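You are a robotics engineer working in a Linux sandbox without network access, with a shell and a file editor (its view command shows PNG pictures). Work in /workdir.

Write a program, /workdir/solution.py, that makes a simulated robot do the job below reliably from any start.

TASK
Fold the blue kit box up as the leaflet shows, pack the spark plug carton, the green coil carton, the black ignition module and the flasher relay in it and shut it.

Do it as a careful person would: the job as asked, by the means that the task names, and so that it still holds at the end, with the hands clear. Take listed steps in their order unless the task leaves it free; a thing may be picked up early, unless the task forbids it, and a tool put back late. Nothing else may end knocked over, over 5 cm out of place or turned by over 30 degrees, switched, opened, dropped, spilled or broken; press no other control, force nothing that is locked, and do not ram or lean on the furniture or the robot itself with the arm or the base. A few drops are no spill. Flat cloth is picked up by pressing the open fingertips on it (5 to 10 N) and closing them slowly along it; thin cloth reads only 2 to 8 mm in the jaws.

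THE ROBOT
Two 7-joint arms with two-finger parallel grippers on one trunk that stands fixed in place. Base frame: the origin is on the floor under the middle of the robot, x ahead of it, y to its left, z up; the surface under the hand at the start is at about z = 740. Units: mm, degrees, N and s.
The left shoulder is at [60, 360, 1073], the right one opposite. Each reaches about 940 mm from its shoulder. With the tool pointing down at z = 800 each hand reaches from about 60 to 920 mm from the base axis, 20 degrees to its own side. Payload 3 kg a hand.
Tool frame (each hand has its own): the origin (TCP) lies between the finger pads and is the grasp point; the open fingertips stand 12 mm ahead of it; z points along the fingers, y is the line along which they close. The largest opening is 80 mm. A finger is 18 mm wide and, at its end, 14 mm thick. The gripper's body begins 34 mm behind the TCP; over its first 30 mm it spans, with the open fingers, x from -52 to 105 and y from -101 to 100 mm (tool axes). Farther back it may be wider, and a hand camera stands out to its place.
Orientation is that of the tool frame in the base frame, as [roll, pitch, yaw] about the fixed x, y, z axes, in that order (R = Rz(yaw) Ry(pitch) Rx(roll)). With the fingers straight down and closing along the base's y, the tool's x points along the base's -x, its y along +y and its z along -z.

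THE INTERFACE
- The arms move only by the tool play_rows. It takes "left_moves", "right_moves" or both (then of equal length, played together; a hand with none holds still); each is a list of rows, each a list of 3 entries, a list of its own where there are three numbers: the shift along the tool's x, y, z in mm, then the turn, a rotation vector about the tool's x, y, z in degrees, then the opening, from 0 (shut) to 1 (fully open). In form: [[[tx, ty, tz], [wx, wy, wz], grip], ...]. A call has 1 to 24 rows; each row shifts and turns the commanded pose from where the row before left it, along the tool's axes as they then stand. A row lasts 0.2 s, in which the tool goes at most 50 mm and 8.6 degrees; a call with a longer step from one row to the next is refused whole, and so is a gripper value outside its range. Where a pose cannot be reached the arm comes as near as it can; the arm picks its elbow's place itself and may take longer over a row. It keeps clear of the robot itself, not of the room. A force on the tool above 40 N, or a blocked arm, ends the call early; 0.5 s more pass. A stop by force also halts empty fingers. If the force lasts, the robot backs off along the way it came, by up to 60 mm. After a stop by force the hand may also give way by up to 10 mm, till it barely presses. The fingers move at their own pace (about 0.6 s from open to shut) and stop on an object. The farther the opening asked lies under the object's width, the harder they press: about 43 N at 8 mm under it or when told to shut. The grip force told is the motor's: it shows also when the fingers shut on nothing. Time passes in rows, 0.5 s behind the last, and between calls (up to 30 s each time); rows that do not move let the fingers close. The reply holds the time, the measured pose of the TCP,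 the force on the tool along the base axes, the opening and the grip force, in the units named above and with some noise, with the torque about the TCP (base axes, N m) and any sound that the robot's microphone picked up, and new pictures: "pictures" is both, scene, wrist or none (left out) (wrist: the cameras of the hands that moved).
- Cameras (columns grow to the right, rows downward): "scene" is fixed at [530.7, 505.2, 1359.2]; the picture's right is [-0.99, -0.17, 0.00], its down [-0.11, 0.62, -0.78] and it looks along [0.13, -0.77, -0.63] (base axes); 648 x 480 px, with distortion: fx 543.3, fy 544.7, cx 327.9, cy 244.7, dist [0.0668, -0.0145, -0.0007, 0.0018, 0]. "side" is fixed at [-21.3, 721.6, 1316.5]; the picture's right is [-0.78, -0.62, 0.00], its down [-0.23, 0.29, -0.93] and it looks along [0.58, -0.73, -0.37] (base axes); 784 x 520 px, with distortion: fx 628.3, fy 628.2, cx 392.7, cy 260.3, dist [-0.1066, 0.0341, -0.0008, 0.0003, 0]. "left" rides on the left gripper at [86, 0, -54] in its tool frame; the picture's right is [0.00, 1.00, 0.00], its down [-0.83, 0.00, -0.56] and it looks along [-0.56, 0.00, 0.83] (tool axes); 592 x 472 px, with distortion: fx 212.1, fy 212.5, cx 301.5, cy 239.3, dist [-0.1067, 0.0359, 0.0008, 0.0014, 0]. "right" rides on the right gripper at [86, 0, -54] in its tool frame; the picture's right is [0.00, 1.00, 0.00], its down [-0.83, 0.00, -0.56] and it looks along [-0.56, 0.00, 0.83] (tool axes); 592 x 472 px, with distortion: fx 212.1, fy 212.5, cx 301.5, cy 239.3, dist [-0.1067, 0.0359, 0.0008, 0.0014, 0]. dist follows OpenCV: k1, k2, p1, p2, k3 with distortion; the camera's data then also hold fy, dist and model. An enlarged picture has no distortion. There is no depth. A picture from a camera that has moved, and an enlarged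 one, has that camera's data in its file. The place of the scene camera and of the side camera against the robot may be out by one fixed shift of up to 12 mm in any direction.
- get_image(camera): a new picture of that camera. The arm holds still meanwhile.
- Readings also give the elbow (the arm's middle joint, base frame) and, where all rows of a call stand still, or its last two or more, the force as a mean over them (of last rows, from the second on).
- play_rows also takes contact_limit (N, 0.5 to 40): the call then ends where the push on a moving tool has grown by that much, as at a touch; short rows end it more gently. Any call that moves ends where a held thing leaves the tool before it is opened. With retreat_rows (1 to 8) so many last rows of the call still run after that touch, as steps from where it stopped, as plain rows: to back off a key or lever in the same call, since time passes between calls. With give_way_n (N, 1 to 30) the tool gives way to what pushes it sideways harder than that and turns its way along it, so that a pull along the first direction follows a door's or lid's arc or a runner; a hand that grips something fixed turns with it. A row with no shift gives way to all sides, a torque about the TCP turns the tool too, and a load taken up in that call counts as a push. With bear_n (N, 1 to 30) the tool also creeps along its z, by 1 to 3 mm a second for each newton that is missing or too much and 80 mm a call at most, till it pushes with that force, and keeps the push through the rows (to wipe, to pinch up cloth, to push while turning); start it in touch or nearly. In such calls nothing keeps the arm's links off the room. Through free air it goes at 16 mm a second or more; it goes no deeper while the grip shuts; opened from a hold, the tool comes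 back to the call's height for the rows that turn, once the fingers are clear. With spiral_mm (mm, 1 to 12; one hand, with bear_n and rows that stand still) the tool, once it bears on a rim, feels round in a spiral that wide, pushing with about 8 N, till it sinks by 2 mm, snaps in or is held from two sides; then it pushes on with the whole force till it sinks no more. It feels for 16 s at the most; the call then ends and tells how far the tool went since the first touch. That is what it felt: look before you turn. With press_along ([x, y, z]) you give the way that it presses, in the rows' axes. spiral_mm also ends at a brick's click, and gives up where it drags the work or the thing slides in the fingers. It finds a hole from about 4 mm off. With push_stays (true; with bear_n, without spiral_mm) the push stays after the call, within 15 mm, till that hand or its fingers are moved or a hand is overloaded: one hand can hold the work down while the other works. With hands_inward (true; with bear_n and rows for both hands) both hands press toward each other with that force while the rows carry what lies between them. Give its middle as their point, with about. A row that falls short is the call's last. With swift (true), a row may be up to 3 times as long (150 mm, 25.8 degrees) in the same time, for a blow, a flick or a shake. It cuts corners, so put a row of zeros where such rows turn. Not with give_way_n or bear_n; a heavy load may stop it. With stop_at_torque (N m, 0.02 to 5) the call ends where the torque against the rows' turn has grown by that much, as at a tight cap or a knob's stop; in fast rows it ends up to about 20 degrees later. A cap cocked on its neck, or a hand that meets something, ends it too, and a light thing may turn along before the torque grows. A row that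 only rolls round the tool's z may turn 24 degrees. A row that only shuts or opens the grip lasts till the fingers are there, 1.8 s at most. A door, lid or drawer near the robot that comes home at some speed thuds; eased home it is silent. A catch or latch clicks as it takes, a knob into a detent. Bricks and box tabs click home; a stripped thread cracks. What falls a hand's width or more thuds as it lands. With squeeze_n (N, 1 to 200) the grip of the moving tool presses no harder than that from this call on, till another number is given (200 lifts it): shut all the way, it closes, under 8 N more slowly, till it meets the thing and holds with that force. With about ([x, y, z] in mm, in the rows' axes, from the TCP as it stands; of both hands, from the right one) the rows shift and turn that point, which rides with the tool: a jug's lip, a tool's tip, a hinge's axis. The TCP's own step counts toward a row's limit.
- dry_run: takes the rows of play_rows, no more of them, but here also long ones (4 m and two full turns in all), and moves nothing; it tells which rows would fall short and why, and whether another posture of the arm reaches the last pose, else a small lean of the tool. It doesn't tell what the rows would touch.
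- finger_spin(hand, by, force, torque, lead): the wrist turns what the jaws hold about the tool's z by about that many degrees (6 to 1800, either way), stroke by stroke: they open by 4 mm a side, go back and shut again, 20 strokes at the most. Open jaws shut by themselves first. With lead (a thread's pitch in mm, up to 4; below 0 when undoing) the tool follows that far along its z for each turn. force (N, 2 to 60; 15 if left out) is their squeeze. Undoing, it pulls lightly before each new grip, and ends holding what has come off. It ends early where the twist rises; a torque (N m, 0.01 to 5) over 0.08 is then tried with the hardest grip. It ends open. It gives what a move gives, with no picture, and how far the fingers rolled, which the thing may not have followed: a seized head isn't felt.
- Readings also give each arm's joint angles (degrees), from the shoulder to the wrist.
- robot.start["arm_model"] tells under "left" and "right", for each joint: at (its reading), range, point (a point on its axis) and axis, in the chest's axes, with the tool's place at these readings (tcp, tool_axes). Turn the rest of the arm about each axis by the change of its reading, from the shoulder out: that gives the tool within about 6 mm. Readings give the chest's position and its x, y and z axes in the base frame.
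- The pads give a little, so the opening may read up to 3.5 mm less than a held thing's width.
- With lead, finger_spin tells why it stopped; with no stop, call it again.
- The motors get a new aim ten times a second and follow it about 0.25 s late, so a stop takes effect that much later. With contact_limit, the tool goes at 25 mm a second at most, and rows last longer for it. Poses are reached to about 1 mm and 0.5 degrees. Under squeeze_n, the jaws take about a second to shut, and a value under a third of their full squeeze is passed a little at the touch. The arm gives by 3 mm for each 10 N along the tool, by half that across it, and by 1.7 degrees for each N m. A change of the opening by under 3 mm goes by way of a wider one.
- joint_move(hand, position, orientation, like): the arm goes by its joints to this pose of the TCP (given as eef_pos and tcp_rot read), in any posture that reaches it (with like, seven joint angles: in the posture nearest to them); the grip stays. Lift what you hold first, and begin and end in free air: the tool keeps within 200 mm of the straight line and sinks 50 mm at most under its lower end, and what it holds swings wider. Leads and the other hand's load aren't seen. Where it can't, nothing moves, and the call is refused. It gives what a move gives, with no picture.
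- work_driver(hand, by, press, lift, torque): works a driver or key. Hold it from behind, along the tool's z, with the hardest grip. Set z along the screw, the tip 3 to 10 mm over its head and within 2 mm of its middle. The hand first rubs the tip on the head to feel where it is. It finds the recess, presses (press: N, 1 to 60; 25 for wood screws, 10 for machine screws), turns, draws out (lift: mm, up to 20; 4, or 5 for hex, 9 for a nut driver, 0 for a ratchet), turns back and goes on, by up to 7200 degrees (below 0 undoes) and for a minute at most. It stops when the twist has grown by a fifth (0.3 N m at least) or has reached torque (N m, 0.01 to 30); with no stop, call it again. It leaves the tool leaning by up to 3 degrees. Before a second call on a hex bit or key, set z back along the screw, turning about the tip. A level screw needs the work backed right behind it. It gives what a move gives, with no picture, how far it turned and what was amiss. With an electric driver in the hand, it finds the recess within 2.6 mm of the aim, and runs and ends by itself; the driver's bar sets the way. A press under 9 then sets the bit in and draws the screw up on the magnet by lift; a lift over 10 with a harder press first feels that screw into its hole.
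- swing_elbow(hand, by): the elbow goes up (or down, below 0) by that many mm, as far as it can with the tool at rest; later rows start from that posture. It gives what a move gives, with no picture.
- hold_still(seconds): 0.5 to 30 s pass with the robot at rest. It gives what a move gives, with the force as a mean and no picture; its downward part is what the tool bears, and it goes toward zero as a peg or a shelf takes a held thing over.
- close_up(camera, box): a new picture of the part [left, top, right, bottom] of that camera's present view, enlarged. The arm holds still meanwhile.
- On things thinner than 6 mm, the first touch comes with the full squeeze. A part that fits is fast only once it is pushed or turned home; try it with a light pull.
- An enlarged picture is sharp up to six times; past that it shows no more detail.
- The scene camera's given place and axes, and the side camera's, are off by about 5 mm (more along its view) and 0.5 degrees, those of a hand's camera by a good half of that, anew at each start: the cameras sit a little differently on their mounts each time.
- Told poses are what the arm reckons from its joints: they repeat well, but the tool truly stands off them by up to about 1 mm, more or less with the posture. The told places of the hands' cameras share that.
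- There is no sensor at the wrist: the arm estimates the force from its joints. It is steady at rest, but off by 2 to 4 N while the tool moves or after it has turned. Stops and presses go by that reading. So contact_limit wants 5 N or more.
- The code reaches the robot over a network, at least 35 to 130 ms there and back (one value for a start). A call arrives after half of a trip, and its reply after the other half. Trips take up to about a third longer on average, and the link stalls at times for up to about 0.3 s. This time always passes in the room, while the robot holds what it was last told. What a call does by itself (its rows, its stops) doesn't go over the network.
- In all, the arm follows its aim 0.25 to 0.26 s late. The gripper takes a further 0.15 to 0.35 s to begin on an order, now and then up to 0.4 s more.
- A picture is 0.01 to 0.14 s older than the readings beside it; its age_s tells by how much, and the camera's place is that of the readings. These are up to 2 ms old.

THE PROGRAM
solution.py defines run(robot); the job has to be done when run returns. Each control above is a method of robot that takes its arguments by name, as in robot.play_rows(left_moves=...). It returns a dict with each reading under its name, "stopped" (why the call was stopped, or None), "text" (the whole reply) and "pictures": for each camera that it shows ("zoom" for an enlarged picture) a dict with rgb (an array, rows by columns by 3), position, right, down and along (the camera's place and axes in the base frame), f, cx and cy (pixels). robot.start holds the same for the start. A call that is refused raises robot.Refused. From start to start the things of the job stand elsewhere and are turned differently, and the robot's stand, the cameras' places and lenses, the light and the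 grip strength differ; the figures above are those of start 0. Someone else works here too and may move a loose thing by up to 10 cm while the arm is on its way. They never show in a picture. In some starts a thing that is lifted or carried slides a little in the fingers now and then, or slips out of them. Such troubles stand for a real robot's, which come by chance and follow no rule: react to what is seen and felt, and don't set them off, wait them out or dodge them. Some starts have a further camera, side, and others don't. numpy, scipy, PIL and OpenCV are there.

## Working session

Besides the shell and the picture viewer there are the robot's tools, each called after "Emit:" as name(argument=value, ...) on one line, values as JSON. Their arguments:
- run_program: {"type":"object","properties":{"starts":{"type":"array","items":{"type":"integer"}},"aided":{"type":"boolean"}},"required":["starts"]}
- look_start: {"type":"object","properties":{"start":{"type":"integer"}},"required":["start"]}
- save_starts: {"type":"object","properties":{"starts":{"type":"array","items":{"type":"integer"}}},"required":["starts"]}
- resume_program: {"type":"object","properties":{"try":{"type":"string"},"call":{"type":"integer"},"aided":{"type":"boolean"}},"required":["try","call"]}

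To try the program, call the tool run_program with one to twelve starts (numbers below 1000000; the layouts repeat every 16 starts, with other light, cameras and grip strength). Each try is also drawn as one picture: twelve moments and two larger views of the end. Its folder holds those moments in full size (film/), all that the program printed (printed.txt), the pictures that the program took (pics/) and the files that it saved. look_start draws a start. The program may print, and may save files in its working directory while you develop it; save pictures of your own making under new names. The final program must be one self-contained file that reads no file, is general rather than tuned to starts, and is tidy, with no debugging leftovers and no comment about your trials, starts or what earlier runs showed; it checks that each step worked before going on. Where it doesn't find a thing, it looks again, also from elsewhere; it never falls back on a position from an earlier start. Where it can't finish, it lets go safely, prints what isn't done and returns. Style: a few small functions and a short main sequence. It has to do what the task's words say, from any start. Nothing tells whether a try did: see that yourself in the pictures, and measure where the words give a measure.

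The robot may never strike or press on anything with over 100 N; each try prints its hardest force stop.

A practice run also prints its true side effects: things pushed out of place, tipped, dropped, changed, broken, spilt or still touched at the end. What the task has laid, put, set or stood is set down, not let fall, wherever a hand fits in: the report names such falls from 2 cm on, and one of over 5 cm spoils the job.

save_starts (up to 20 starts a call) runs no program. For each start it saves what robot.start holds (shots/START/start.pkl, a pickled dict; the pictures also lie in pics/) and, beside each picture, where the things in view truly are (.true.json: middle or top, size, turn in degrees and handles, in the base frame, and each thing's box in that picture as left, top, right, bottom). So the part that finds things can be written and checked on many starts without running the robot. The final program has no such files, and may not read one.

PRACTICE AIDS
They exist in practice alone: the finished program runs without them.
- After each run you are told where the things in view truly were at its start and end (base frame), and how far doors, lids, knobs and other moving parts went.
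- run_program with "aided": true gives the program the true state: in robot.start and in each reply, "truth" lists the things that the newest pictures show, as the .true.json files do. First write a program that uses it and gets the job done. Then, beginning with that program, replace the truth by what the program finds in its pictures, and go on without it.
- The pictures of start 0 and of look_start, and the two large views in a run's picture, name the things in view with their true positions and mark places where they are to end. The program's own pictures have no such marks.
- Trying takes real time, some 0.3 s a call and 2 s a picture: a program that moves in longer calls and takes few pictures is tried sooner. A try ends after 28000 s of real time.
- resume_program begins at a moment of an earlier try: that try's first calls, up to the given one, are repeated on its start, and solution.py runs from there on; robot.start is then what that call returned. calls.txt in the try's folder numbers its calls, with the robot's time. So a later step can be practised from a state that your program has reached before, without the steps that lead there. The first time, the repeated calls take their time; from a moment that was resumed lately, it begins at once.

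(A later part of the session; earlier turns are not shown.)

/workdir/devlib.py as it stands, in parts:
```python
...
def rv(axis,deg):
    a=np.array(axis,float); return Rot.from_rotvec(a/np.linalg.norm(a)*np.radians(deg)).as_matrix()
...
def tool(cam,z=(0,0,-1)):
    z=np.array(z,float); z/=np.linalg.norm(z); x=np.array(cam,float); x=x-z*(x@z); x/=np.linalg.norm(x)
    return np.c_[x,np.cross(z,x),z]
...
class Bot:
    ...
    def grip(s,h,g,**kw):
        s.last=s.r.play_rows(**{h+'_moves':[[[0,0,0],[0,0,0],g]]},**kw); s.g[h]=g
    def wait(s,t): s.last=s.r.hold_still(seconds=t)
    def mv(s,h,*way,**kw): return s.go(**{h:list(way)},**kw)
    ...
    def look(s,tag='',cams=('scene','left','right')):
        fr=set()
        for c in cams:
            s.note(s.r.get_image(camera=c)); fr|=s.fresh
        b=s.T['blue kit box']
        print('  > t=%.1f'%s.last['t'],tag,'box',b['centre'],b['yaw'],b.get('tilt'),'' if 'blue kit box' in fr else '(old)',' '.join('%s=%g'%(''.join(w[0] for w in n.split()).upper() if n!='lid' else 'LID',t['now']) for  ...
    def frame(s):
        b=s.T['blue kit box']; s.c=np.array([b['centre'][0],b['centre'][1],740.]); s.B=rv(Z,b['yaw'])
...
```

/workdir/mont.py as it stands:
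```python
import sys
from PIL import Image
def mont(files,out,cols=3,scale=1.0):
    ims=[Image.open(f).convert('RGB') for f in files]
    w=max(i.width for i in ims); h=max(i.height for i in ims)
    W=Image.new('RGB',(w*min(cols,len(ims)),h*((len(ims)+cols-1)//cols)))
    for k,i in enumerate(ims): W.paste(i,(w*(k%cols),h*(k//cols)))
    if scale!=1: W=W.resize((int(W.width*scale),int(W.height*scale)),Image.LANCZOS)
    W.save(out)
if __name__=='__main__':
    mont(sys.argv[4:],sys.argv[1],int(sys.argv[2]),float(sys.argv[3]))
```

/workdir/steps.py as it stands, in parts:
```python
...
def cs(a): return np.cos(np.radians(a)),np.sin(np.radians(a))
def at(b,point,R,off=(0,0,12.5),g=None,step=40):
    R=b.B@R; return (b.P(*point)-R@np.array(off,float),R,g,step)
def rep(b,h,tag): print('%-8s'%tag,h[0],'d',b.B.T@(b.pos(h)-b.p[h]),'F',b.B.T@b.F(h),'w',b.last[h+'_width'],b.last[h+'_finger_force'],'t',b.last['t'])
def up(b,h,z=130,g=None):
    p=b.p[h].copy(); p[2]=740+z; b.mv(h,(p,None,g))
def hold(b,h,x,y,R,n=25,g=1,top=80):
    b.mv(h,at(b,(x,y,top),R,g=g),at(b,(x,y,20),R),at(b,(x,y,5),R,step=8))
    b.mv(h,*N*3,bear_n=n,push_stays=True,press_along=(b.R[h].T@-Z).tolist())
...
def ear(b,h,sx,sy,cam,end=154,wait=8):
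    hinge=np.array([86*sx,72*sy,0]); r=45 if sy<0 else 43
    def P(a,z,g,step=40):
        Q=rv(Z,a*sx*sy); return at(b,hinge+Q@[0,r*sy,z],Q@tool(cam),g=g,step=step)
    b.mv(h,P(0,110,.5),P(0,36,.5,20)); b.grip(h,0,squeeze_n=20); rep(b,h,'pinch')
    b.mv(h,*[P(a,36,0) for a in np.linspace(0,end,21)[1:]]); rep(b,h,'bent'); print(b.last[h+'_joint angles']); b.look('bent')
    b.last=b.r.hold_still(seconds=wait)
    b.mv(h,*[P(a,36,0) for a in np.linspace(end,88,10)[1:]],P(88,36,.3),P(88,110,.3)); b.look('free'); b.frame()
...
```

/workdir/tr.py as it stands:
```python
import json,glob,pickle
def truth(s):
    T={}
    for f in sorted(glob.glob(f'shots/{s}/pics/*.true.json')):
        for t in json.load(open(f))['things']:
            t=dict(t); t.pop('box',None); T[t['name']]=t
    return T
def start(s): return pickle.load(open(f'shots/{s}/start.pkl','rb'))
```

View /workdir/pics/a.png

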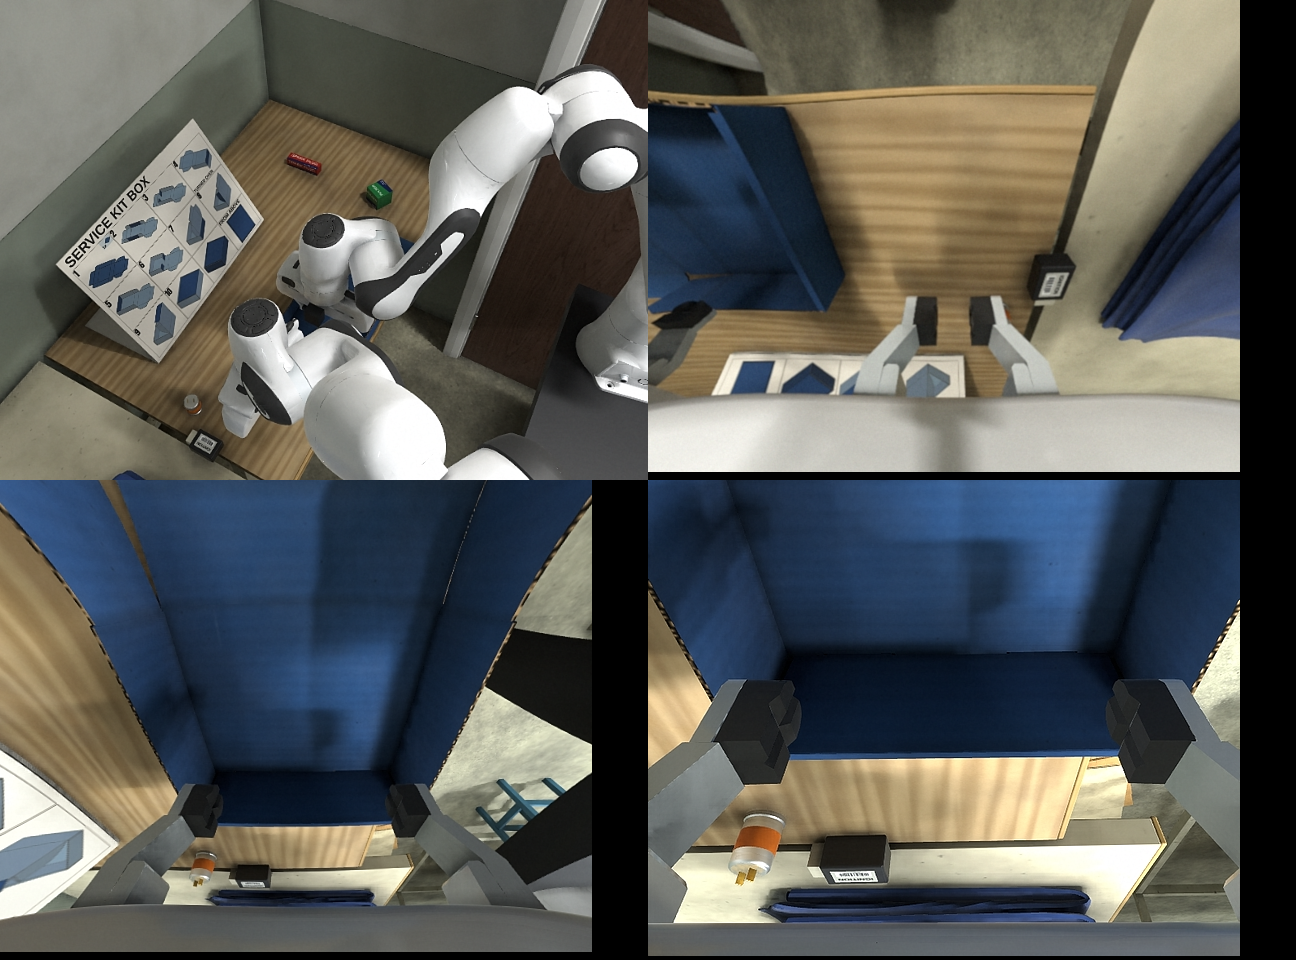

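```bash
cd /workdir; tail -6 runs/031_start8/calls.txt && cat > exp.py <<'E'
def main(b):
    h=L
    b.look(); b.frame(); b.mv(Rr,at(b,(0,200,110),tool(Y),g=.5))
    b.mv(h,at(b,(0,-62,110),tool(-Y),g=0),at(b,(0,-62,60),tool(-Y),g=0))
    for z in (52,49,45):
        b.mv(h,at(b,(0,-62,z),tool(-Y),g=0,step=3)); rep(b,h,'press'); b.look('press',('left',))
    up(b,h,70); b.look('free')
    b.mv(h,at(b,(0,-105,70),tool(X),g=1))
    b.mv(h,at(b,(0,-72,70),tool(X),g=.3),at(b,(0,-72,14),tool(X),step=15)); b.grip(h,0,squeeze_n=30); b.look()
    ear(b,Rr,1,1,Y,160); ear(b,Rr,-1,1,Y,160)
E
./mk
```

```text
162 223.1 s play_rows
163 226.1 s play_rows
164 226.1 s get_image
165 226.2 s get_image
166 226.2 s get_image
167 226.3 s close_up
```

Emit:
resume_program(try="031_start8", call=163, aided=true)

```text
start 8: the program ran to its end; ended at 246 s after 23 calls; force stops 0; side effects: kit box front is still touched; kit box inner is still touched; kit box right back ear is still touched; picture: runs/032_start8/film.png
truly, at the start (base frame, mm): blue kit box middle [692.0, -93.0, 741.0], turned 177.0 degrees; spark plug carton middle [876.0, -511.0, 752.0], turned -179.0 degrees; blue kit box inside top [692.0, -94.0, 742.0], turned 177.0 degrees; green coil carton middle [658.0, -501.0, 762.0], turned -29.0 degrees; black ignition module middle [590.0, 140.0, 751.0], turned 46.0 degrees; flasher relay middle [751.0, 150.0, 760.0], turned 35.0 degrees; blue kit box right front ear middle [586.0, 14.0, 741.0], turned to -0.0 degrees (shut 90.0, open 0.0); blue kit box right side middle [581.0, -87.0, 741.0], turned to -0.0 degrees (shut 90.0, open 0.0); blue kit box wall top middle [699.0, 36.0, 741.0], turned to -0.0 degrees (shut 90.0, open 0.0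); blue kit box inner wall middle [700.0, 64.0, 741.0], turned to -0.0 degrees (shut 90.0, open 0.0); blue kit box front wall middle [697.0, 8.0, 741.0], turned to -0.0 degrees (shut 90.0, open 0.0); blue kit box right lid wing middle [580.0, -289.0, 741.0], turned to 0.0 degrees (shut 90.0, open 0.0); blue kit box right back ear middle [576.0, -187.0, 741.0], turned to 0.0 degrees (shut 90.0, open 0.0); blue kit box lid flap middle [678.0, -383.0, 741.0], turned to 0.0 degrees (shut 90.0, open 0.0); blue kit box lid middle [683.0, -290.0, 741.0], turned to 0.0 degrees (shut 90.0, open 0.0); blue kit box back wall middle [687.0, -193.0, 741.0], turned to -0.0 degrees (shut 90.0, open 0.0)
truly, at the end (base frame, mm): blue kit box middle [598.0, -108.0, 741.0], turned 179.0 degrees; spark plug carton middle [876.0, -511.0, 752.0], turned -179.0 degrees; blue kit box inside top [598.0, -110.0, 742.0], turned 179.0 degrees; green coil carton middle [658.0, -501.0, 762.0], turned -29.0 degrees; black ignition module middle [690.0, 201.0, 751.0], turned 0.0 degrees; flasher relay middle [751.0, 150.0, 760.0], turned 35.0 degrees; blue kit box front wall middle [599.0, -34.0, 767.0], turned to 89.8 degrees (shut 90.0, open 0.0); blue kit box inner wall middle [599.0, -38.0, 767.0], turned to 91.1 degrees (shut 90.0, open 0.0); blue kit box right back ear middle [511.0, -207.0, 767.0], turned to -0.2 degrees (shut 90.0, open 0.0); blue kit box wall top middle [599.0, -36.0, 793.0], turned to 89.5 degrees (shut 90.0, open 0.0); blue kit box left front ear middle [656.0, -37.0, 767.0], turned to 89.6 degrees (shut 90.0, open 0.0); blue kit box right front ear middle [542.0, -35.0, 767.0], turned to 89.6 degrees (shut 90.0, open 0.0); blue kit box right lid wing middle [493.0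, -308.0, 741.0], turned to 0.4 degrees (shut 90.0, open 0.0); blue kit box back wall middle [597.0, -209.0, 741.0], turned to 0.0 degrees (shut 90.0, open 0.0); blue kit box left side middle [685.0, -109.0, 767.0], turned to 89.2 degrees (shut 90.0, open 0.0); blue kit box right side middle [512.0, -107.0, 767.0], turned to 89.4 degrees (shut 90.0, open 0.0)
truly, parts that move: blue kit box right front ear turns from 90 (shut) to 0 (open) degrees: -0 at the start, -0 to 90.7 on the way, 89.6 at the end; blue kit box right side turns from 90 (shut) to 0 (open) degrees: -0 at the start, -0 to 89.4 on the way, 89.4 at the end; blue kit box wall top turns from 90 (shut) to 0 (open) degrees: -0 at the start, -0 to 89.5 on the way, 89.5 at the end; blue kit box inner wall turns from 90 (shut) to 0 (open) degrees: -0 at the start, -0 to 105.8 on the way, 91.1 at the end; blue kit box front wall turns from 90 (shut) to 0 (open) degrees: -0 at the start, -0 to 90.5 on the way, 89.8 at the end; blue kit box right lid wing turns from 90 (shut) to 0 (open) degrees: 0 at the start, 0 to 0.4 on the way, 0.4 at the end; blue kit box right back ear turns from 90 (shut) to 0 (open) degrees: 0 at the start, -0.3 to 0 on the way, -0.2 at the end; blue kit box lid flap turns from 90 (shut) to 0 (open) degrees: 0 at the start, 0 to 0.1 on the way, 0.1 at the end
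```

```bash
cd /workdir && ./lg
```

```text
/workdir/runs/032_start8
  > t=226.1  box [598.0, -109.0, 741.0] 179.0 0  FW=89.5 IW=96.7 LBE=-8.2 LS=89 RFE=89.6 RS=88.9 WT=82.4
   TXT ['heard: click, click']
press    l d [-1.   0.2  2.2] F [ 0.5 -1.4  3.9] w 0.0 27.3 t 232.5
  > t=232.5 press box [598.0, -109.0, 741.0] 179.0 0  FW=89.8 IW=90.6 LS=89.2 RFE=89.8 RS=89.2 WT=88.6
press    l d [-1.   0.6  5.1] F [ 1.4 -1.3 10.3] w 0.0 26.9 t 233.3
  > t=233.3 press box [598.0, -109.0, 741.0] 179.0 0  FW=90.3 IW=90.6 LS=89.2 RFE=90.5 RS=89.2 WT=88.6
press    l d [-1.1  1.   9.1] F [ 4.3 -4.1 15.9] w 0.0 27.2 t 234.3
  > t=234.3 press box [598.0, -109.0, 741.0] 179.0 0  FW=90.5 IW=90.3 LS=89.2 RFE=90.7 RS=89.2 WT=88.9
  > t=235.1 free box [598.0, -109.0, 741.0] 179.0 0  FW=89.5 IW=90.3 LFE=89.6 LS=89.2 RFE=89.6 RS=89.2 WT=88.9
  > t=241.4  box [598.0, -108.0, 741.0] 179.0 0  FW=89.8 IW=91.1 LFE=89.6 LS=89.2 RFE=89.6 RS=89.2 WT=89.5
pinch    r d [-0.3 -0.2  0.4] F [ 4.6 -0.   0.4] w 1.3 36.5 t 246.0
   HANDS gap 0.0 row 4 of 20
SHORT
```

```bash
cd /workdir; sed -n 172,180p runs/032_start8/calls.txt && cat >> steps.py <<'E'
def fold(b,h,hinge,out,length,cam,end,wait,away=0*Y,top=62):
    hinge=np.array(hinge,float); ax=np.cross(out,Z); R0=tool(cam)
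    off=9*(R0.T@-out)+[0,0,12.5]
    def P(u,z,lean=0,step=40): return at(b,hinge+u*out+z*Z+away*(z>60),rv(ax,lean)@R0,off,0,step)
    r=length-3.5
    b.mv(h,P(length+7,top),P(length+7,20),P(length+6,4,0,8),P(length+6,-1.5,0,2),P(r,-1.5,0,2.5),*N,squeeze_n=200); rep(b,h,'edge')
    b.mv(h,*[P(r*cs(a)[0],r*cs(a)[1],0,4) for a in range(0,49,4)]); rep(b,h,'first'); b.look('first',(h,))
    b.mv(h,P(length+4,r*.74,0,12),P(length+6,2,0,12)); b.look('set',(h,))
    way=[P((length-2)*cs(a)[0]+.75*cs(a)[1],(length-2)*cs(a)[1]-8,0,6) for a in range(14,90,6)]
    for a in np.linspace(92,end,10):
        r=length-11; way.append(P(r*cs(a)[0]+.75*cs(a)[1],.75+r*cs(a)[1]-.75*cs(a)[0]))
    b.mv(h,*way[:6]); rep(b,h,'mid'); b.mv(h,*way[6:]); rep(b,h,'over'); b.look('over',(h,))
    b.wait(wait)
    b.mv(h,*way[:-11:-2],P(20,length-7),P(20,top)); b.look('free'); b.frame()
def back_ear(b,sx,end=157,wait=12):
    h=Rr; R=rv(X,-15)@tool(Y); hinge=np.array([86*sx,72,36.]); r=44
    def P(a,dz=0,step=10):
        d=np.array([-sx*cs(a)[1],cs(a)[0],0]); n=np.array([sx*cs(a)[0],cs(a)[1],0])
        corner=np.array([14*sx*(1 if a<90 else -1),9*np.clip(a/10,-1,1),0])
        return at(b,hinge+r*d+n*(.75+np.abs(n)@[14,9,0]),R,g=0,step=step)
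    b.mv(h,P(-25,35,40),P(-25,0,20),*[P(a) for a in np.linspace(-10,end,16)]); rep(b,h,'ear'); b.look('bent',(h,))
    b.wait(wait); b.mv(h,P(130),P(105),P(80),P(80,35,20)); b.look('free',(h,))
E
cat > exp.py <<'E'
def main(b):
    b.look(); b.frame()
    R=rv(X,20)@tool(-Y)
    b.mv(L,at(b,(0,-73,75),R,g=1),at(b,(0,-73,56),R,step=8)); b.mv(L,*N*4,bear_n=15,push_stays=True,press_along=(b.R[L].T@-Z).tolist()); rep(b,L,'hold')
    back_ear(b,1); back_ear(b,-1)
    b.mv(Rr,at(b,(135,260,70),tool(X)))
    up(b,L,90); hold(b,L,0,102,rv(X,8)@tool(-Y)); b.look(); b.frame()
    fold(b,Rr,(83,235,0),X,45,X,155,15)
    fold(b,Rr,(-83,235,0),-X,45,X,155,15,away=35*Y)
    fold(b,Rr,(0,269,0),Y,45,Y,165,15)
E
sed -i 's/(83,235,0),X,45,X,155,15)/(83,235,0),X,45,X,155,15,away=35*Y)/' exp.py
./mk
```

```text
172 233.4 s get_image
173 234.3 s play_rows
174 234.4 s get_image
175 235.1 s play_rows
176 235.2 s get_image
177 235.2 s get_image
178 235.3 s get_image
179 238.3 s play_rows
180 239.8 s play_rows
```

Emit:
resume_program(try="032_start8", call=175, aided=true)

```text
start 8: the program ran to its end; ended at 354 s after 47 calls; force stops 0; side effects: kit box back is still touched; kit box left back ear is still touched; picture: runs/033_start8/film.png
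truly, at the start (base frame, mm): blue kit box middle [692.0, -93.0, 741.0], turned 177.0 degrees; spark plug carton middle [876.0, -511.0, 752.0], turned -179.0 degrees; blue kit box inside top [692.0, -94.0, 742.0], turned 177.0 degrees; green coil carton middle [658.0, -501.0, 762.0], turned -29.0 degrees; black ignition module middle [590.0, 140.0, 751.0], turned 46.0 degrees; flasher relay middle [751.0, 150.0, 760.0], turned 35.0 degrees; blue kit box right front ear middle [586.0, 14.0, 741.0], turned to -0.0 degrees (shut 90.0, open 0.0); blue kit box right side middle [581.0, -87.0, 741.0], turned to -0.0 degrees (shut 90.0, open 0.0); blue kit box wall top middle [699.0, 36.0, 741.0], turned to -0.0 degrees (shut 90.0, open 0.0); blue kit box inner wall middle [700.0, 64.0, 741.0], turned to -0.0 degrees (shut 90.0, open 0.0); blue kit box front wall middle [697.0, 8.0, 741.0], turned to -0.0 degrees (shut 90.0, open 0.0); blue kit box right lid wing middle [580.0, -289.0, 741.0], turned to 0.0 degrees (shut 90.0, open 0.0); blue kit box right back ear middle [576.0, -187.0, 741.0], turned to 0.0 degrees (shut 90.0, open 0.0); blue kit box lid flap middle [678.0, -383.0, 741.0], turned to 0.0 degrees (shut 90.0, open 0.0); blue kit box lid middle [683.0, -290.0, 741.0], turned to 0.0 degrees (shut 90.0, open 0.0); blue kit box back wall middle [687.0, -193.0, 741.0], turned to -0.0 degrees (shut 90.0, open 0.0)
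truly, at the end (base frame, mm): blue kit box middle [601.0, -111.0, 741.0], turned 180.0 degrees; spark plug carton middle [876.0, -511.0, 752.0], turned -179.0 degrees; blue kit box inside top [601.0, -112.0, 742.0], turned 180.0 degrees; green coil carton middle [658.0, -501.0, 762.0], turned -29.0 degrees; black ignition module middle [690.0, 201.0, 751.0], turned 0.0 degrees; flasher relay middle [751.0, 150.0, 760.0], turned 35.0 degrees; blue kit box back wall middle [600.0, -211.0, 741.0], turned to 0.0 degrees (shut 90.0, open 0.0); blue kit box left lid wing middle [682.0, -312.0, 761.0], turned to 91.1 degrees (shut 90.0, open 0.0); blue kit box right back ear middle [542.0, -181.0, 767.0], turned to 93.7 degrees (shut 90.0, open 0.0); blue kit box lid middle [600.0, -308.0, 741.0], turned to 0.0 degrees (shut 90.0, open 0.0); blue kit box left back ear middle [700.0, -208.0, 767.0], turned to -28.8 degrees (shut 90.0, open 0.0); blue kit box lid flap middle [599.0, -401.0, 741.0], turned to 0.1 degrees (shut 90.0, open 0.0); blue kit box right lid wing middle [517.0, -311.0, 761.0], turned to 90.5 degrees (shut 90.0, open 0.0); blue kit box left side middle [687.0, -111.0, 767.0], turned to 89.1 degrees (shut 90.0, open 0.0); blue kit box right side middle [515.0, -110.0, 767.0], turned to 89.2 degrees (shut 90.0, open 0.0); blue kit box front wall middle [602.0, -36.0, 767.0], turned to 89.5 degrees (shut 90.0, open 0.0)
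truly, parts that move: blue kit box right front ear turns from 90 (shut) to 0 (open) degrees: -0 at the start, -0 to 90.3 on the way, 89.6 at the end; blue kit box right side turns from 90 (shut) to 0 (open) degrees: -0 at the start, -0 to 89.2 on the way, 89.2 at the end; blue kit box wall top turns from 90 (shut) to 0 (open) degrees: -0 at the start, -0 to 89 on the way, 89 at the end; blue kit box inner wall turns from 90 (shut) to 0 (open) degrees: -0 at the start, -0 to 96.7 on the way, 90.2 at the end; blue kit box front wall turns from 90 (shut) to 0 (open) degrees: -0 at the start, -0 to 90.5 on the way, 89.5 at the end; blue kit box right lid wing turns from 90 (shut) to 0 (open) degrees: 0 at the start, 0 to 151.6 on the way, 90.5 at the end; blue kit box right back ear turns from 90 (shut) to 0 (open) degrees: 0 at the start, -0.3 to 157.4 on the way, 93.7 at the end; blue kit box lid flap turns from 90 (shut) to 0 (open) degrees: 0 at the start, 0 to 0.1 on the way, 0.1 at the end
```

```bash
cd /workdir && ./lg
```

```text
/workdir/runs/033_start8
  > t=235.1  box [598.0, -109.0, 741.0] 179.0 0  FW=89.5 IW=90.3 LFE=89.6 LS=89.2 RFE=89.6 RS=89.2 WT=88.9
hold     l d [0. 0. 0.] F [ 3.  -2.6 14.8] w 79.8 0.1 t 238.6
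ear      r d [0.9 0.1 1.1] F [3.1 0.8 1.2] w 0.0 28.3 t 245.3
  > t=245.3 bent box [598.0, -109.0, 741.0] 179.0 0  FW=90.5 IW=90.3 LBE=-8.2 LFE=90.2 LS=89.2 RBE=157.3 RS=89.2 WT=88.9
  > t=260.0 free box [599.0, -110.0, 741.0] 179.0 0  FW=90.5 IW=90.2 LFE=90.3 LS=89.2 RBE=93.9 RS=89.2 WT=89
ear      r d [ 0.3 -0.8  0.3] F [3.7 0.1 0.4] w 0.0 27.9 t 266.8
  > t=266.8 bent box [599.0, -110.0, 741.0] 179.0 0  FW=90.5 IW=90.2 LBE=-28.9 LFE=90.2 LS=89.2 RBE=93.9 RFE=90.1 RS=89.2 WT=89
  > t=281.5 free box [599.0, -110.0, 741.0] 179.0 0  FW=90.2 IW=90.2 LBE=-28.9 LS=89.2 RBE=93.9 RFE=90 RS=89.2 WT=89
  > t=288.8  box [599.0, -111.0, 745.0] 180.0 3  BW=3.1 IW=90.2 LBE=-28.5 LS=89 RBE=93.8 RS=89.2
edge     r d [2.7 0.7 0.3] F [6.5 2.4 1.4] w 0.0 28.0 t 292.3
first    r d [ 2.1 -0.1  0.5] F [ 3.5  1.6 -0.5] w 0.0 27.7 t 295.5
  > t=295.5 first box [599.0, -111.0, 746.0] -179.0 4  BW=3.6 FW=89.5 LBE=-28.2 LS=89 RBE=93.8 RLW=43.5 RS=89.2
  > t=297.1 set box [599.0, -111.0, 746.0] -179.0 4  BW=3.6 FW=89.5 LBE=-28.2 LS=89 RBE=93.8 RLW=16.9 RS=89.2
mid      r d [ 0.2 -0.5  1.1] F [4.3 1.5 0.3] w 0.0 27.7 t 299.1
over     r d [-0.7 -0.8  1.2] F [0.2 2.3 2.3] w 0.0 28.0 t 303.1
  > t=303.1 over box [599.0, -111.0, 746.0] -179.0 4  BW=3.6 FW=89.5 LBE=-28.2 LS=89.1 RBE=93.9 RLW=151.6 RS=89.2
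  > t=320.8 free box [599.0, -111.0, 746.0] -179.0 4  BW=3.7 FW=89.5 LBE=-28.2 LS=89.1 RBE=93.9 RLW=90.5 RS=89.2
edge     r d [-1.4 -0.2  1.5] F [-3.4  1.7  1. ] w 0.0 27.7 t 325.5
first    r d [-0.9 -0.1  1.1] F [-4.6  2.7  1.6] w 0.0 27.9 t 328.7
  > t=328.7 first box [600.0, -111.0, 746.0] -180.0 4  BW=3.7 FW=89.5 LBE=-28.3 LLW=45.8 LS=89.1 RBE=94 RLW=90.5 RS=89.2
  > t=330.4 set box [600.0, -111.0, 746.0] -180.0 4  BW=3.7 FW=89.5 LBE=-28.3 LLW=18.9 LS=89.1 RBE=94 RLW=90.5 RS=89.2
   HANDS gap 7.741410454014649 row 6 of 7
mid      r d [-1.5 -0.4  1. ] F [-4.5  1.9  0.4] w 0.0 27.8 t 332.4
   TXT ['the right forearm leant on something, up to 14 N']
over     r d [-0.6 -0.6  0.9] F [ 0.3 -0.1  1.8] w 0.0 27.7 t 336.3
  > t=336.3 over box [600.0, -111.0, 746.0] -180.0 4  BW=3.7 FW=89.5 LBE=-28.4 LLW=151.7 LS=89.1 RBE=93.8 RLW=90.5 RS=89.2
   STOP ['right'] stopped in row 7 (right hand): the arm was blocked; the commanded pose
SHORT
```

```bash
cd /workdir && d=$(ls -d runs/*|tail -1); python3 mont.py pics/a.png 2 1 $(ls $d/film/* | tail -3) $(ls $d/pics/*scene.png | tail -1); cat $d/pics/$(ls $d/pics | grep right.json | tail -1) | head -c 1500; python3 -c "
from tr import *
s=start(8); import pprint; pprint.pprint(s['arm_model'])"
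```

```text
{"position": [577.9, -346.1, 823.8], "right": [-0.0157, 0.9999, 0.0025], "down": [0.8267, 0.0116, 0.5625], "along": [0.5624, 0.0108, -0.8267], "f": 212.1, "cx": 301.5, "cy": 239.3, "fy": 212.5, "dist": [-0.1067, 0.0359, 0.0008, 0.0014, 0], "model": "radial", "age_s": 0.032}{'left': {'at': [27.58, -0.14, 8.74, 127.81, 0.04, 52.33, 36.29],
          'axis': [[0.0, 0.0, -1.0],
                   [0.463, 0.8863, 0.0],
                   [0.0021, -0.0011, -1.0],
                   [0.5924, 0.8057, 0.0004],
                   [-0.6378, 0.4687, 0.6111],
                   [0.592, 0.8059, -0.0002],
                   [0.0001, 0.0001, 1.0]],
          'point': [[60.0, 360.0, 0.0],
                    [60.0, 360.0, 0.0],
                    [59.3, 360.3, 316.0],
                    [125.8, 311.5, 316.2],
                    [411.3, 101.6, 146.8],
                    [411.3, 101.6, 146.8],
                    [482.2, 49.5, 39.8]],
          'range': [[-164.0, 164.0],
                    [-99.0, 99.0],
                    [-164.0, 164.0],
                    [6.0, 174.0],
                    [-164.0, 164.0],
                    [-33.0, 179.0],
                    [-209.0, 119.0]],
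          'slides': [False, False, False, False, False, False, False],
          'tcp': [482.2, 49.5, -60.2],
          'tool_axes': [[-1.0, 0.0002, 0.0001],
                        [0.0002, 1.0, -0.0001],
                        [-0.0001, -0.0001, -1.0]]},
 'right': {'at': [-0.74, -16.97, -0.56, 135.83, -0.18, 61.1, -1.21],
           'axis': [[0.0, 0.0, 1.0],
                    [0.013, 0.9999, 0.0],
                    [-0.2918, 0.0038, 0.9565],
                    [0.0223, 0.9997, 0.0029],
                    [0.8756, -0.0182, -0.4828],
                    [0.0208, 0.9998, 0.0],
                    [0.0006, 0.0, -1.0]],
           'point': [[60.0, -360.0, 0.0],
                     [60.0, -360.0, 0.0],
                     [-32.2, -358.8, 302.2],
                     [46.7, -360.6, 326.3],
                     [422.7, -368.7, 213.2],
                     [422.7, -368.7, 213.2],
                     [510.7, -370.5, 106.2]],
           'range': [[-164.0, 164.0],
                     [-99.0, 99.0],
                     [-164.0, 164.0],
                     [6.0, 174.0],
                     [-164.0, 164.0],
                     [-33.0, 179.0],
                     [-209.0, 119.0]],
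           'slides': [False, False, False, False, False, False, False],
           'tcp': [510.8, -370.5, 6.2],
           'tool_axes': [[-1.0, -0.0004, -0.0006],
                         [-0.0004, 1.0, 0.0],
                         [0.0006, 0.0, -1.0]]}}
```

View /workdir/pics/a.png

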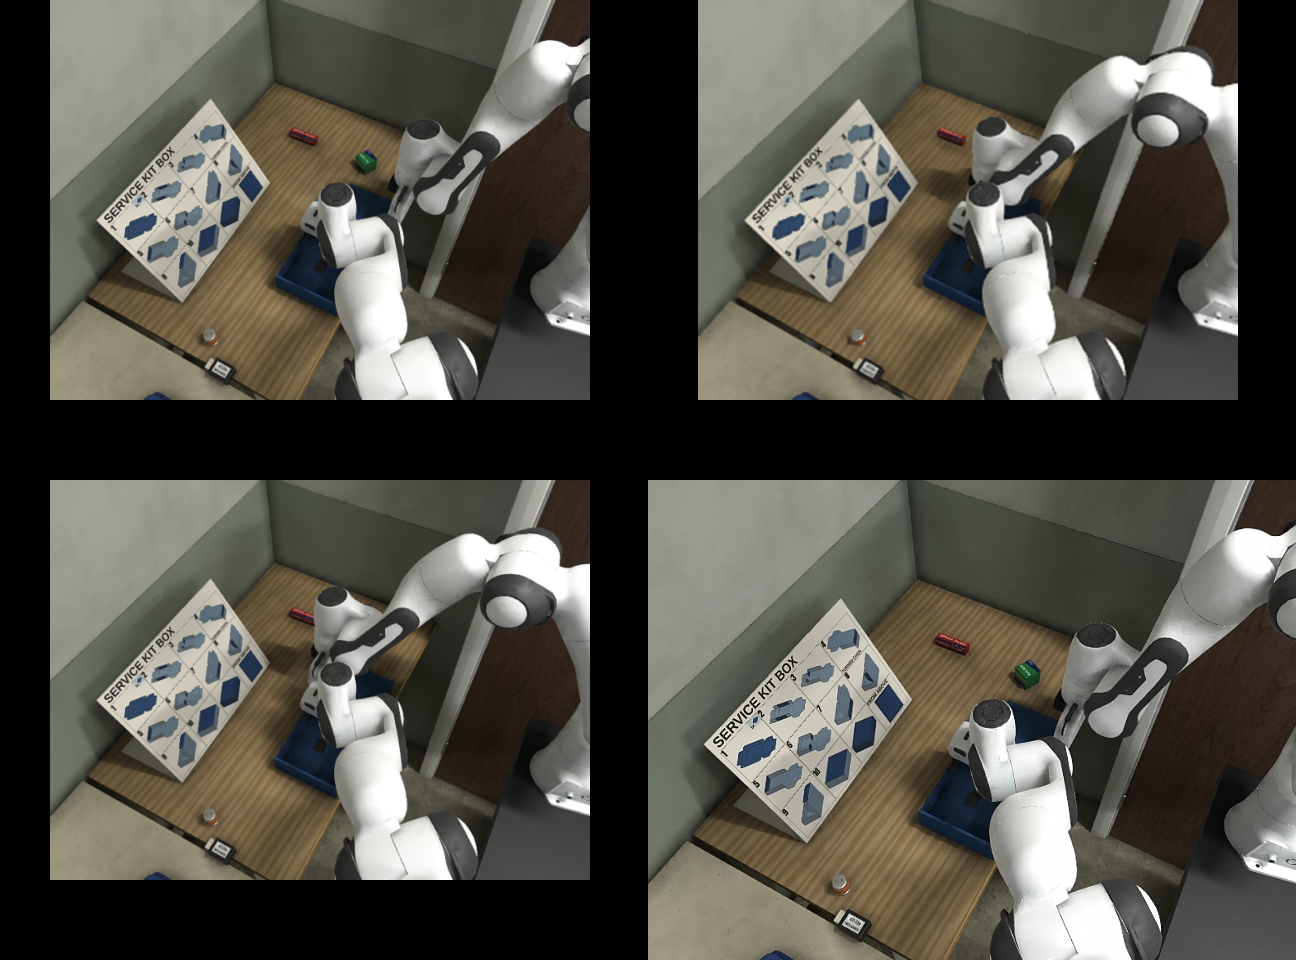

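```bash
cd /workdir; sed -i 's/hinge+r\*d+n\*(.75/hinge+dz*Z+r*d+n*(.75/' steps.py && sed -i 's/hold(b,L,0,102,rv(X,8)@tool(-Y))/hold(b,L,0,44,tool(X))/; s/83,235,0/83,238,0/; s/away=35/away=45/' exp.py && sed -i 's/end=157,wait=12/end=154,wait=12/' steps.py && ./mk
```

```text
(no output)
```

Emit:
resume_program(try="032_start8", call=175, aided=true)

```text
start 8: the program ran to its end; ended at 337 s after 44 calls; force stops 1, the hardest at 44 N; side effects: kit box is still touched; kit box back is still touched; kit box left dust is still touched; picture: runs/034_start8/film.png
truly, at the start (base frame, mm): blue kit box middle [692.0, -93.0, 741.0], turned 177.0 degrees; spark plug carton middle [876.0, -511.0, 752.0], turned -179.0 degrees; blue kit box inside top [692.0, -94.0, 742.0], turned 177.0 degrees; green coil carton middle [658.0, -501.0, 762.0], turned -29.0 degrees; black ignition module middle [590.0, 140.0, 751.0], turned 46.0 degrees; flasher relay middle [751.0, 150.0, 760.0], turned 35.0 degrees; blue kit box right front ear middle [586.0, 14.0, 741.0], turned to -0.0 degrees (shut 90.0, open 0.0); blue kit box right side middle [581.0, -87.0, 741.0], turned to -0.0 degrees (shut 90.0, open 0.0); blue kit box wall top middle [699.0, 36.0, 741.0], turned to -0.0 degrees (shut 90.0, open 0.0); blue kit box inner wall middle [700.0, 64.0, 741.0], turned to -0.0 degrees (shut 90.0, open 0.0); blue kit box front wall middle [697.0, 8.0, 741.0], turned to -0.0 degrees (shut 90.0, open 0.0); blue kit box right lid wing middle [580.0, -289.0, 741.0], turned to 0.0 degrees (shut 90.0, open 0.0); blue kit box right back ear middle [576.0, -187.0, 741.0], turned to 0.0 degrees (shut 90.0, open 0.0); blue kit box lid flap middle [678.0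, -383.0, 741.0], turned to 0.0 degrees (shut 90.0, open 0.0); blue kit box lid middle [683.0, -290.0, 741.0], turned to 0.0 degrees (shut 90.0, open 0.0); blue kit box back wall middle [687.0, -193.0, 741.0], turned to -0.0 degrees (shut 90.0, open 0.0)
truly, at the end (base frame, mm): blue kit box middle [602.0, -113.0, 741.0], turned 178.0 degrees; spark plug carton middle [876.0, -511.0, 752.0], turned -179.0 degrees; blue kit box inside top [602.0, -114.0, 742.0], turned 178.0 degrees; green coil carton middle [658.0, -501.0, 762.0], turned -29.0 degrees; black ignition module middle [690.0, 201.0, 751.0], turned 0.0 degrees; flasher relay middle [751.0, 150.0, 760.0], turned 35.0 degrees; blue kit box left lid wing middle [679.0, -317.0, 761.0], turned to 87.4 degrees (shut 90.0, open 0.0); blue kit box back wall middle [599.0, -214.0, 741.0], turned to -0.0 degrees (shut 90.0, open 0.0); blue kit box left back ear middle [658.0, -187.0, 767.0], turned to 90.0 degrees (shut 90.0, open 0.0); blue kit box right back ear middle [541.0, -183.0, 767.0], turned to 91.6 degrees (shut 90.0, open 0.0); blue kit box left side middle [688.0, -116.0, 767.0], turned to 89.2 degrees (shut 90.0, open 0.0); blue kit box right side middle [515.0, -110.0, 767.0], turned to 89.2 degrees (shut 90.0, open 0.0); blue kit box lid middle [596.0, -311.0, 741.0], turned to -0.0 degrees (shut 90.0, open 0.0); blue kit box lid flap middle [593.0, -403.0, 741.0], turned to 0.5 degrees (shut 90.0, open 0.0); blue kit box inner wall middle [604.0, -43.0, 767.0], turned to 90.2 degrees (shut 90.0, open 0.0); blue kit box front wall middle [604.0, -38.0, 767.0], turned to 89.5 degrees (shut 90.0, open 0.0)
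truly, parts that move: blue kit box right front ear turns from 90 (shut) to 0 (open) degrees: -0 at the start, -0 to 90.3 on the way, 89.6 at the end; blue kit box right side turns from 90 (shut) to 0 (open) degrees: -0 at the start, -0 to 89.2 on the way, 89.2 at the end; blue kit box wall top turns from 90 (shut) to 0 (open) degrees: -0 at the start, -0 to 89 on the way, 89 at the end; blue kit box inner wall turns from 90 (shut) to 0 (open) degrees: -0 at the start, -0 to 90.3 on the way, 90.2 at the end; blue kit box front wall turns from 90 (shut) to 0 (open) degrees: -0 at the start, -0 to 90.5 on the way, 89.5 at the end; blue kit box right lid wing turns from 90 (shut) to 0 (open) degrees: 0 at the start, 0 to 34 on the way, 11.2 at the end; blue kit box right back ear turns from 90 (shut) to 0 (open) degrees: 0 at the start, 0 to 153.7 on the way, 91.6 at the end; blue kit box lid flap turns from 90 (shut) to 0 (open) degrees: 0 at the start, 0 to 0.5 on the way, 0.5 at the end
```

```bash
cd /workdir && ./lg
```

```text
/workdir/runs/034_start8
  > t=235.1  box [598.0, -109.0, 741.0] 179.0 0  FW=89.5 IW=90.3 LFE=89.6 LS=89.2 RFE=89.6 RS=89.2 WT=88.9
hold     l d [0. 0. 0.] F [ 3.  -2.6 14.8] w 79.8 0.1 t 238.6
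ear      r d [ 0.2 -0.2  0. ] F [2.6 1.3 1.1] w 0.0 28.1 t 245.1
  > t=245.1 bent box [598.0, -109.0, 741.0] 179.0 0  FW=90.5 IW=90.3 LBE=-8.2 LFE=90.2 LS=89.2 RBE=153.6 RS=89.2 WT=88.9
  > t=259.9 free box [599.0, -110.0, 741.0] 179.0 0  FW=90.5 IW=90.2 LFE=90.2 LS=89.2 RBE=91.9 RS=89.2 WT=89
ear      r d [ 0.7 -0.7  0.2] F [3.6 0.9 1. ] w 0.0 27.9 t 266.6
  > t=266.6 bent box [599.0, -110.0, 741.0] 179.0 0  FW=90.5 IW=90.2 LBE=151.4 LS=89.2 RBE=91.8 RFE=90.2 RS=89.2 WT=89
  > t=281.4 free box [599.0, -110.0, 741.0] 179.0 0  FW=90.4 IW=90.2 LBE=90.2 LFE=90 LS=89.2 RBE=91.8 RFE=90 RS=89.2 WT=89
  > t=290.1  box [600.0, -111.0, 741.0] 179.0 0  FW=89.5 IW=90.2 LBE=90.2 LS=89.2 RBE=91.8 RFE=89.6 RS=89.2 WT=89
edge     r d [ 1.2 -0.4  0.7] F [3.2 1.7 0.5] w 0.0 28.0 t 293.7
first    r d [0.8 0.2 0.8] F [4.1 2.3 1. ] w 0.0 28.4 t 296.8
  > t=296.8 first box [603.0, -112.0, 741.0] -180.0 0  FW=89.5 IW=90.2 LBE=90.2 LS=89.2 LID=3.4 RBE=91.8 RLW=34 RS=89.2 WT=89
  > t=298.4 set box [603.0, -112.0, 741.0] -180.0 0  FW=89.5 IW=90.2 LBE=90.2 LS=89.2 RBE=91.8 RLW=11.2 RS=89.2 WT=89
mid      r d [-0.1 -0.7  0.9] F [-0.3  1.1  0.1] w 0.0 28.1 t 300.4
   HANDS gap 7.426292713966674 row 16 of 17
over     r d [ 0.3 -1.   0.3] F [-0.5  0.9  0.4] w 0.0 28.1 t 304.4
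  > t=304.4 over box [603.0, -112.0, 741.0] -180.0 0  FW=89.5 IW=90.2 LBE=90.2 LS=89.2 RBE=91.8 RLW=11.2 RS=89.2
   HANDS gap 7.426292713966674 row 0 of 8
  > t=322.1 free box [603.0, -112.0, 741.0] -180.0 0  FW=89.5 IW=90.2 LBE=90.2 LS=89.2 RBE=91.8 RLW=11.2 RS=89.2 WT=89
edge     r d [-2.  -0.2  1.7] F [-4.5  1.2  1.4] w 0.0 28.1 t 326.9
first    r d [-0.9  0.5  0.9] F [-2.9  1.4 -0.5] w 0.0 28.1 t 330.0
  > t=330.0 first box [602.0, -113.0, 741.0] 179.0 0  FW=89.5 IW=90.2 LBE=90.2 LLW=40 LS=89.2 LID=1.6 RBE=91.8 RS=89.2 WT=89
  > t=331.6 set box [602.0, -113.0, 741.0] 179.0 0  FW=89.5 IW=90.2 LBE=90.2 LLW=15.5 LS=89.2 RBE=91.8 RS=89.2 WT=89
mid      r d [-1.5 -0.9  1.2] F [-4.5 -0.7  1.8] w 0.0 27.6 t 333.6
   STOP ['right'] stopped in row 17 (right hand): the force on the tool passed its limit
SHORT
```

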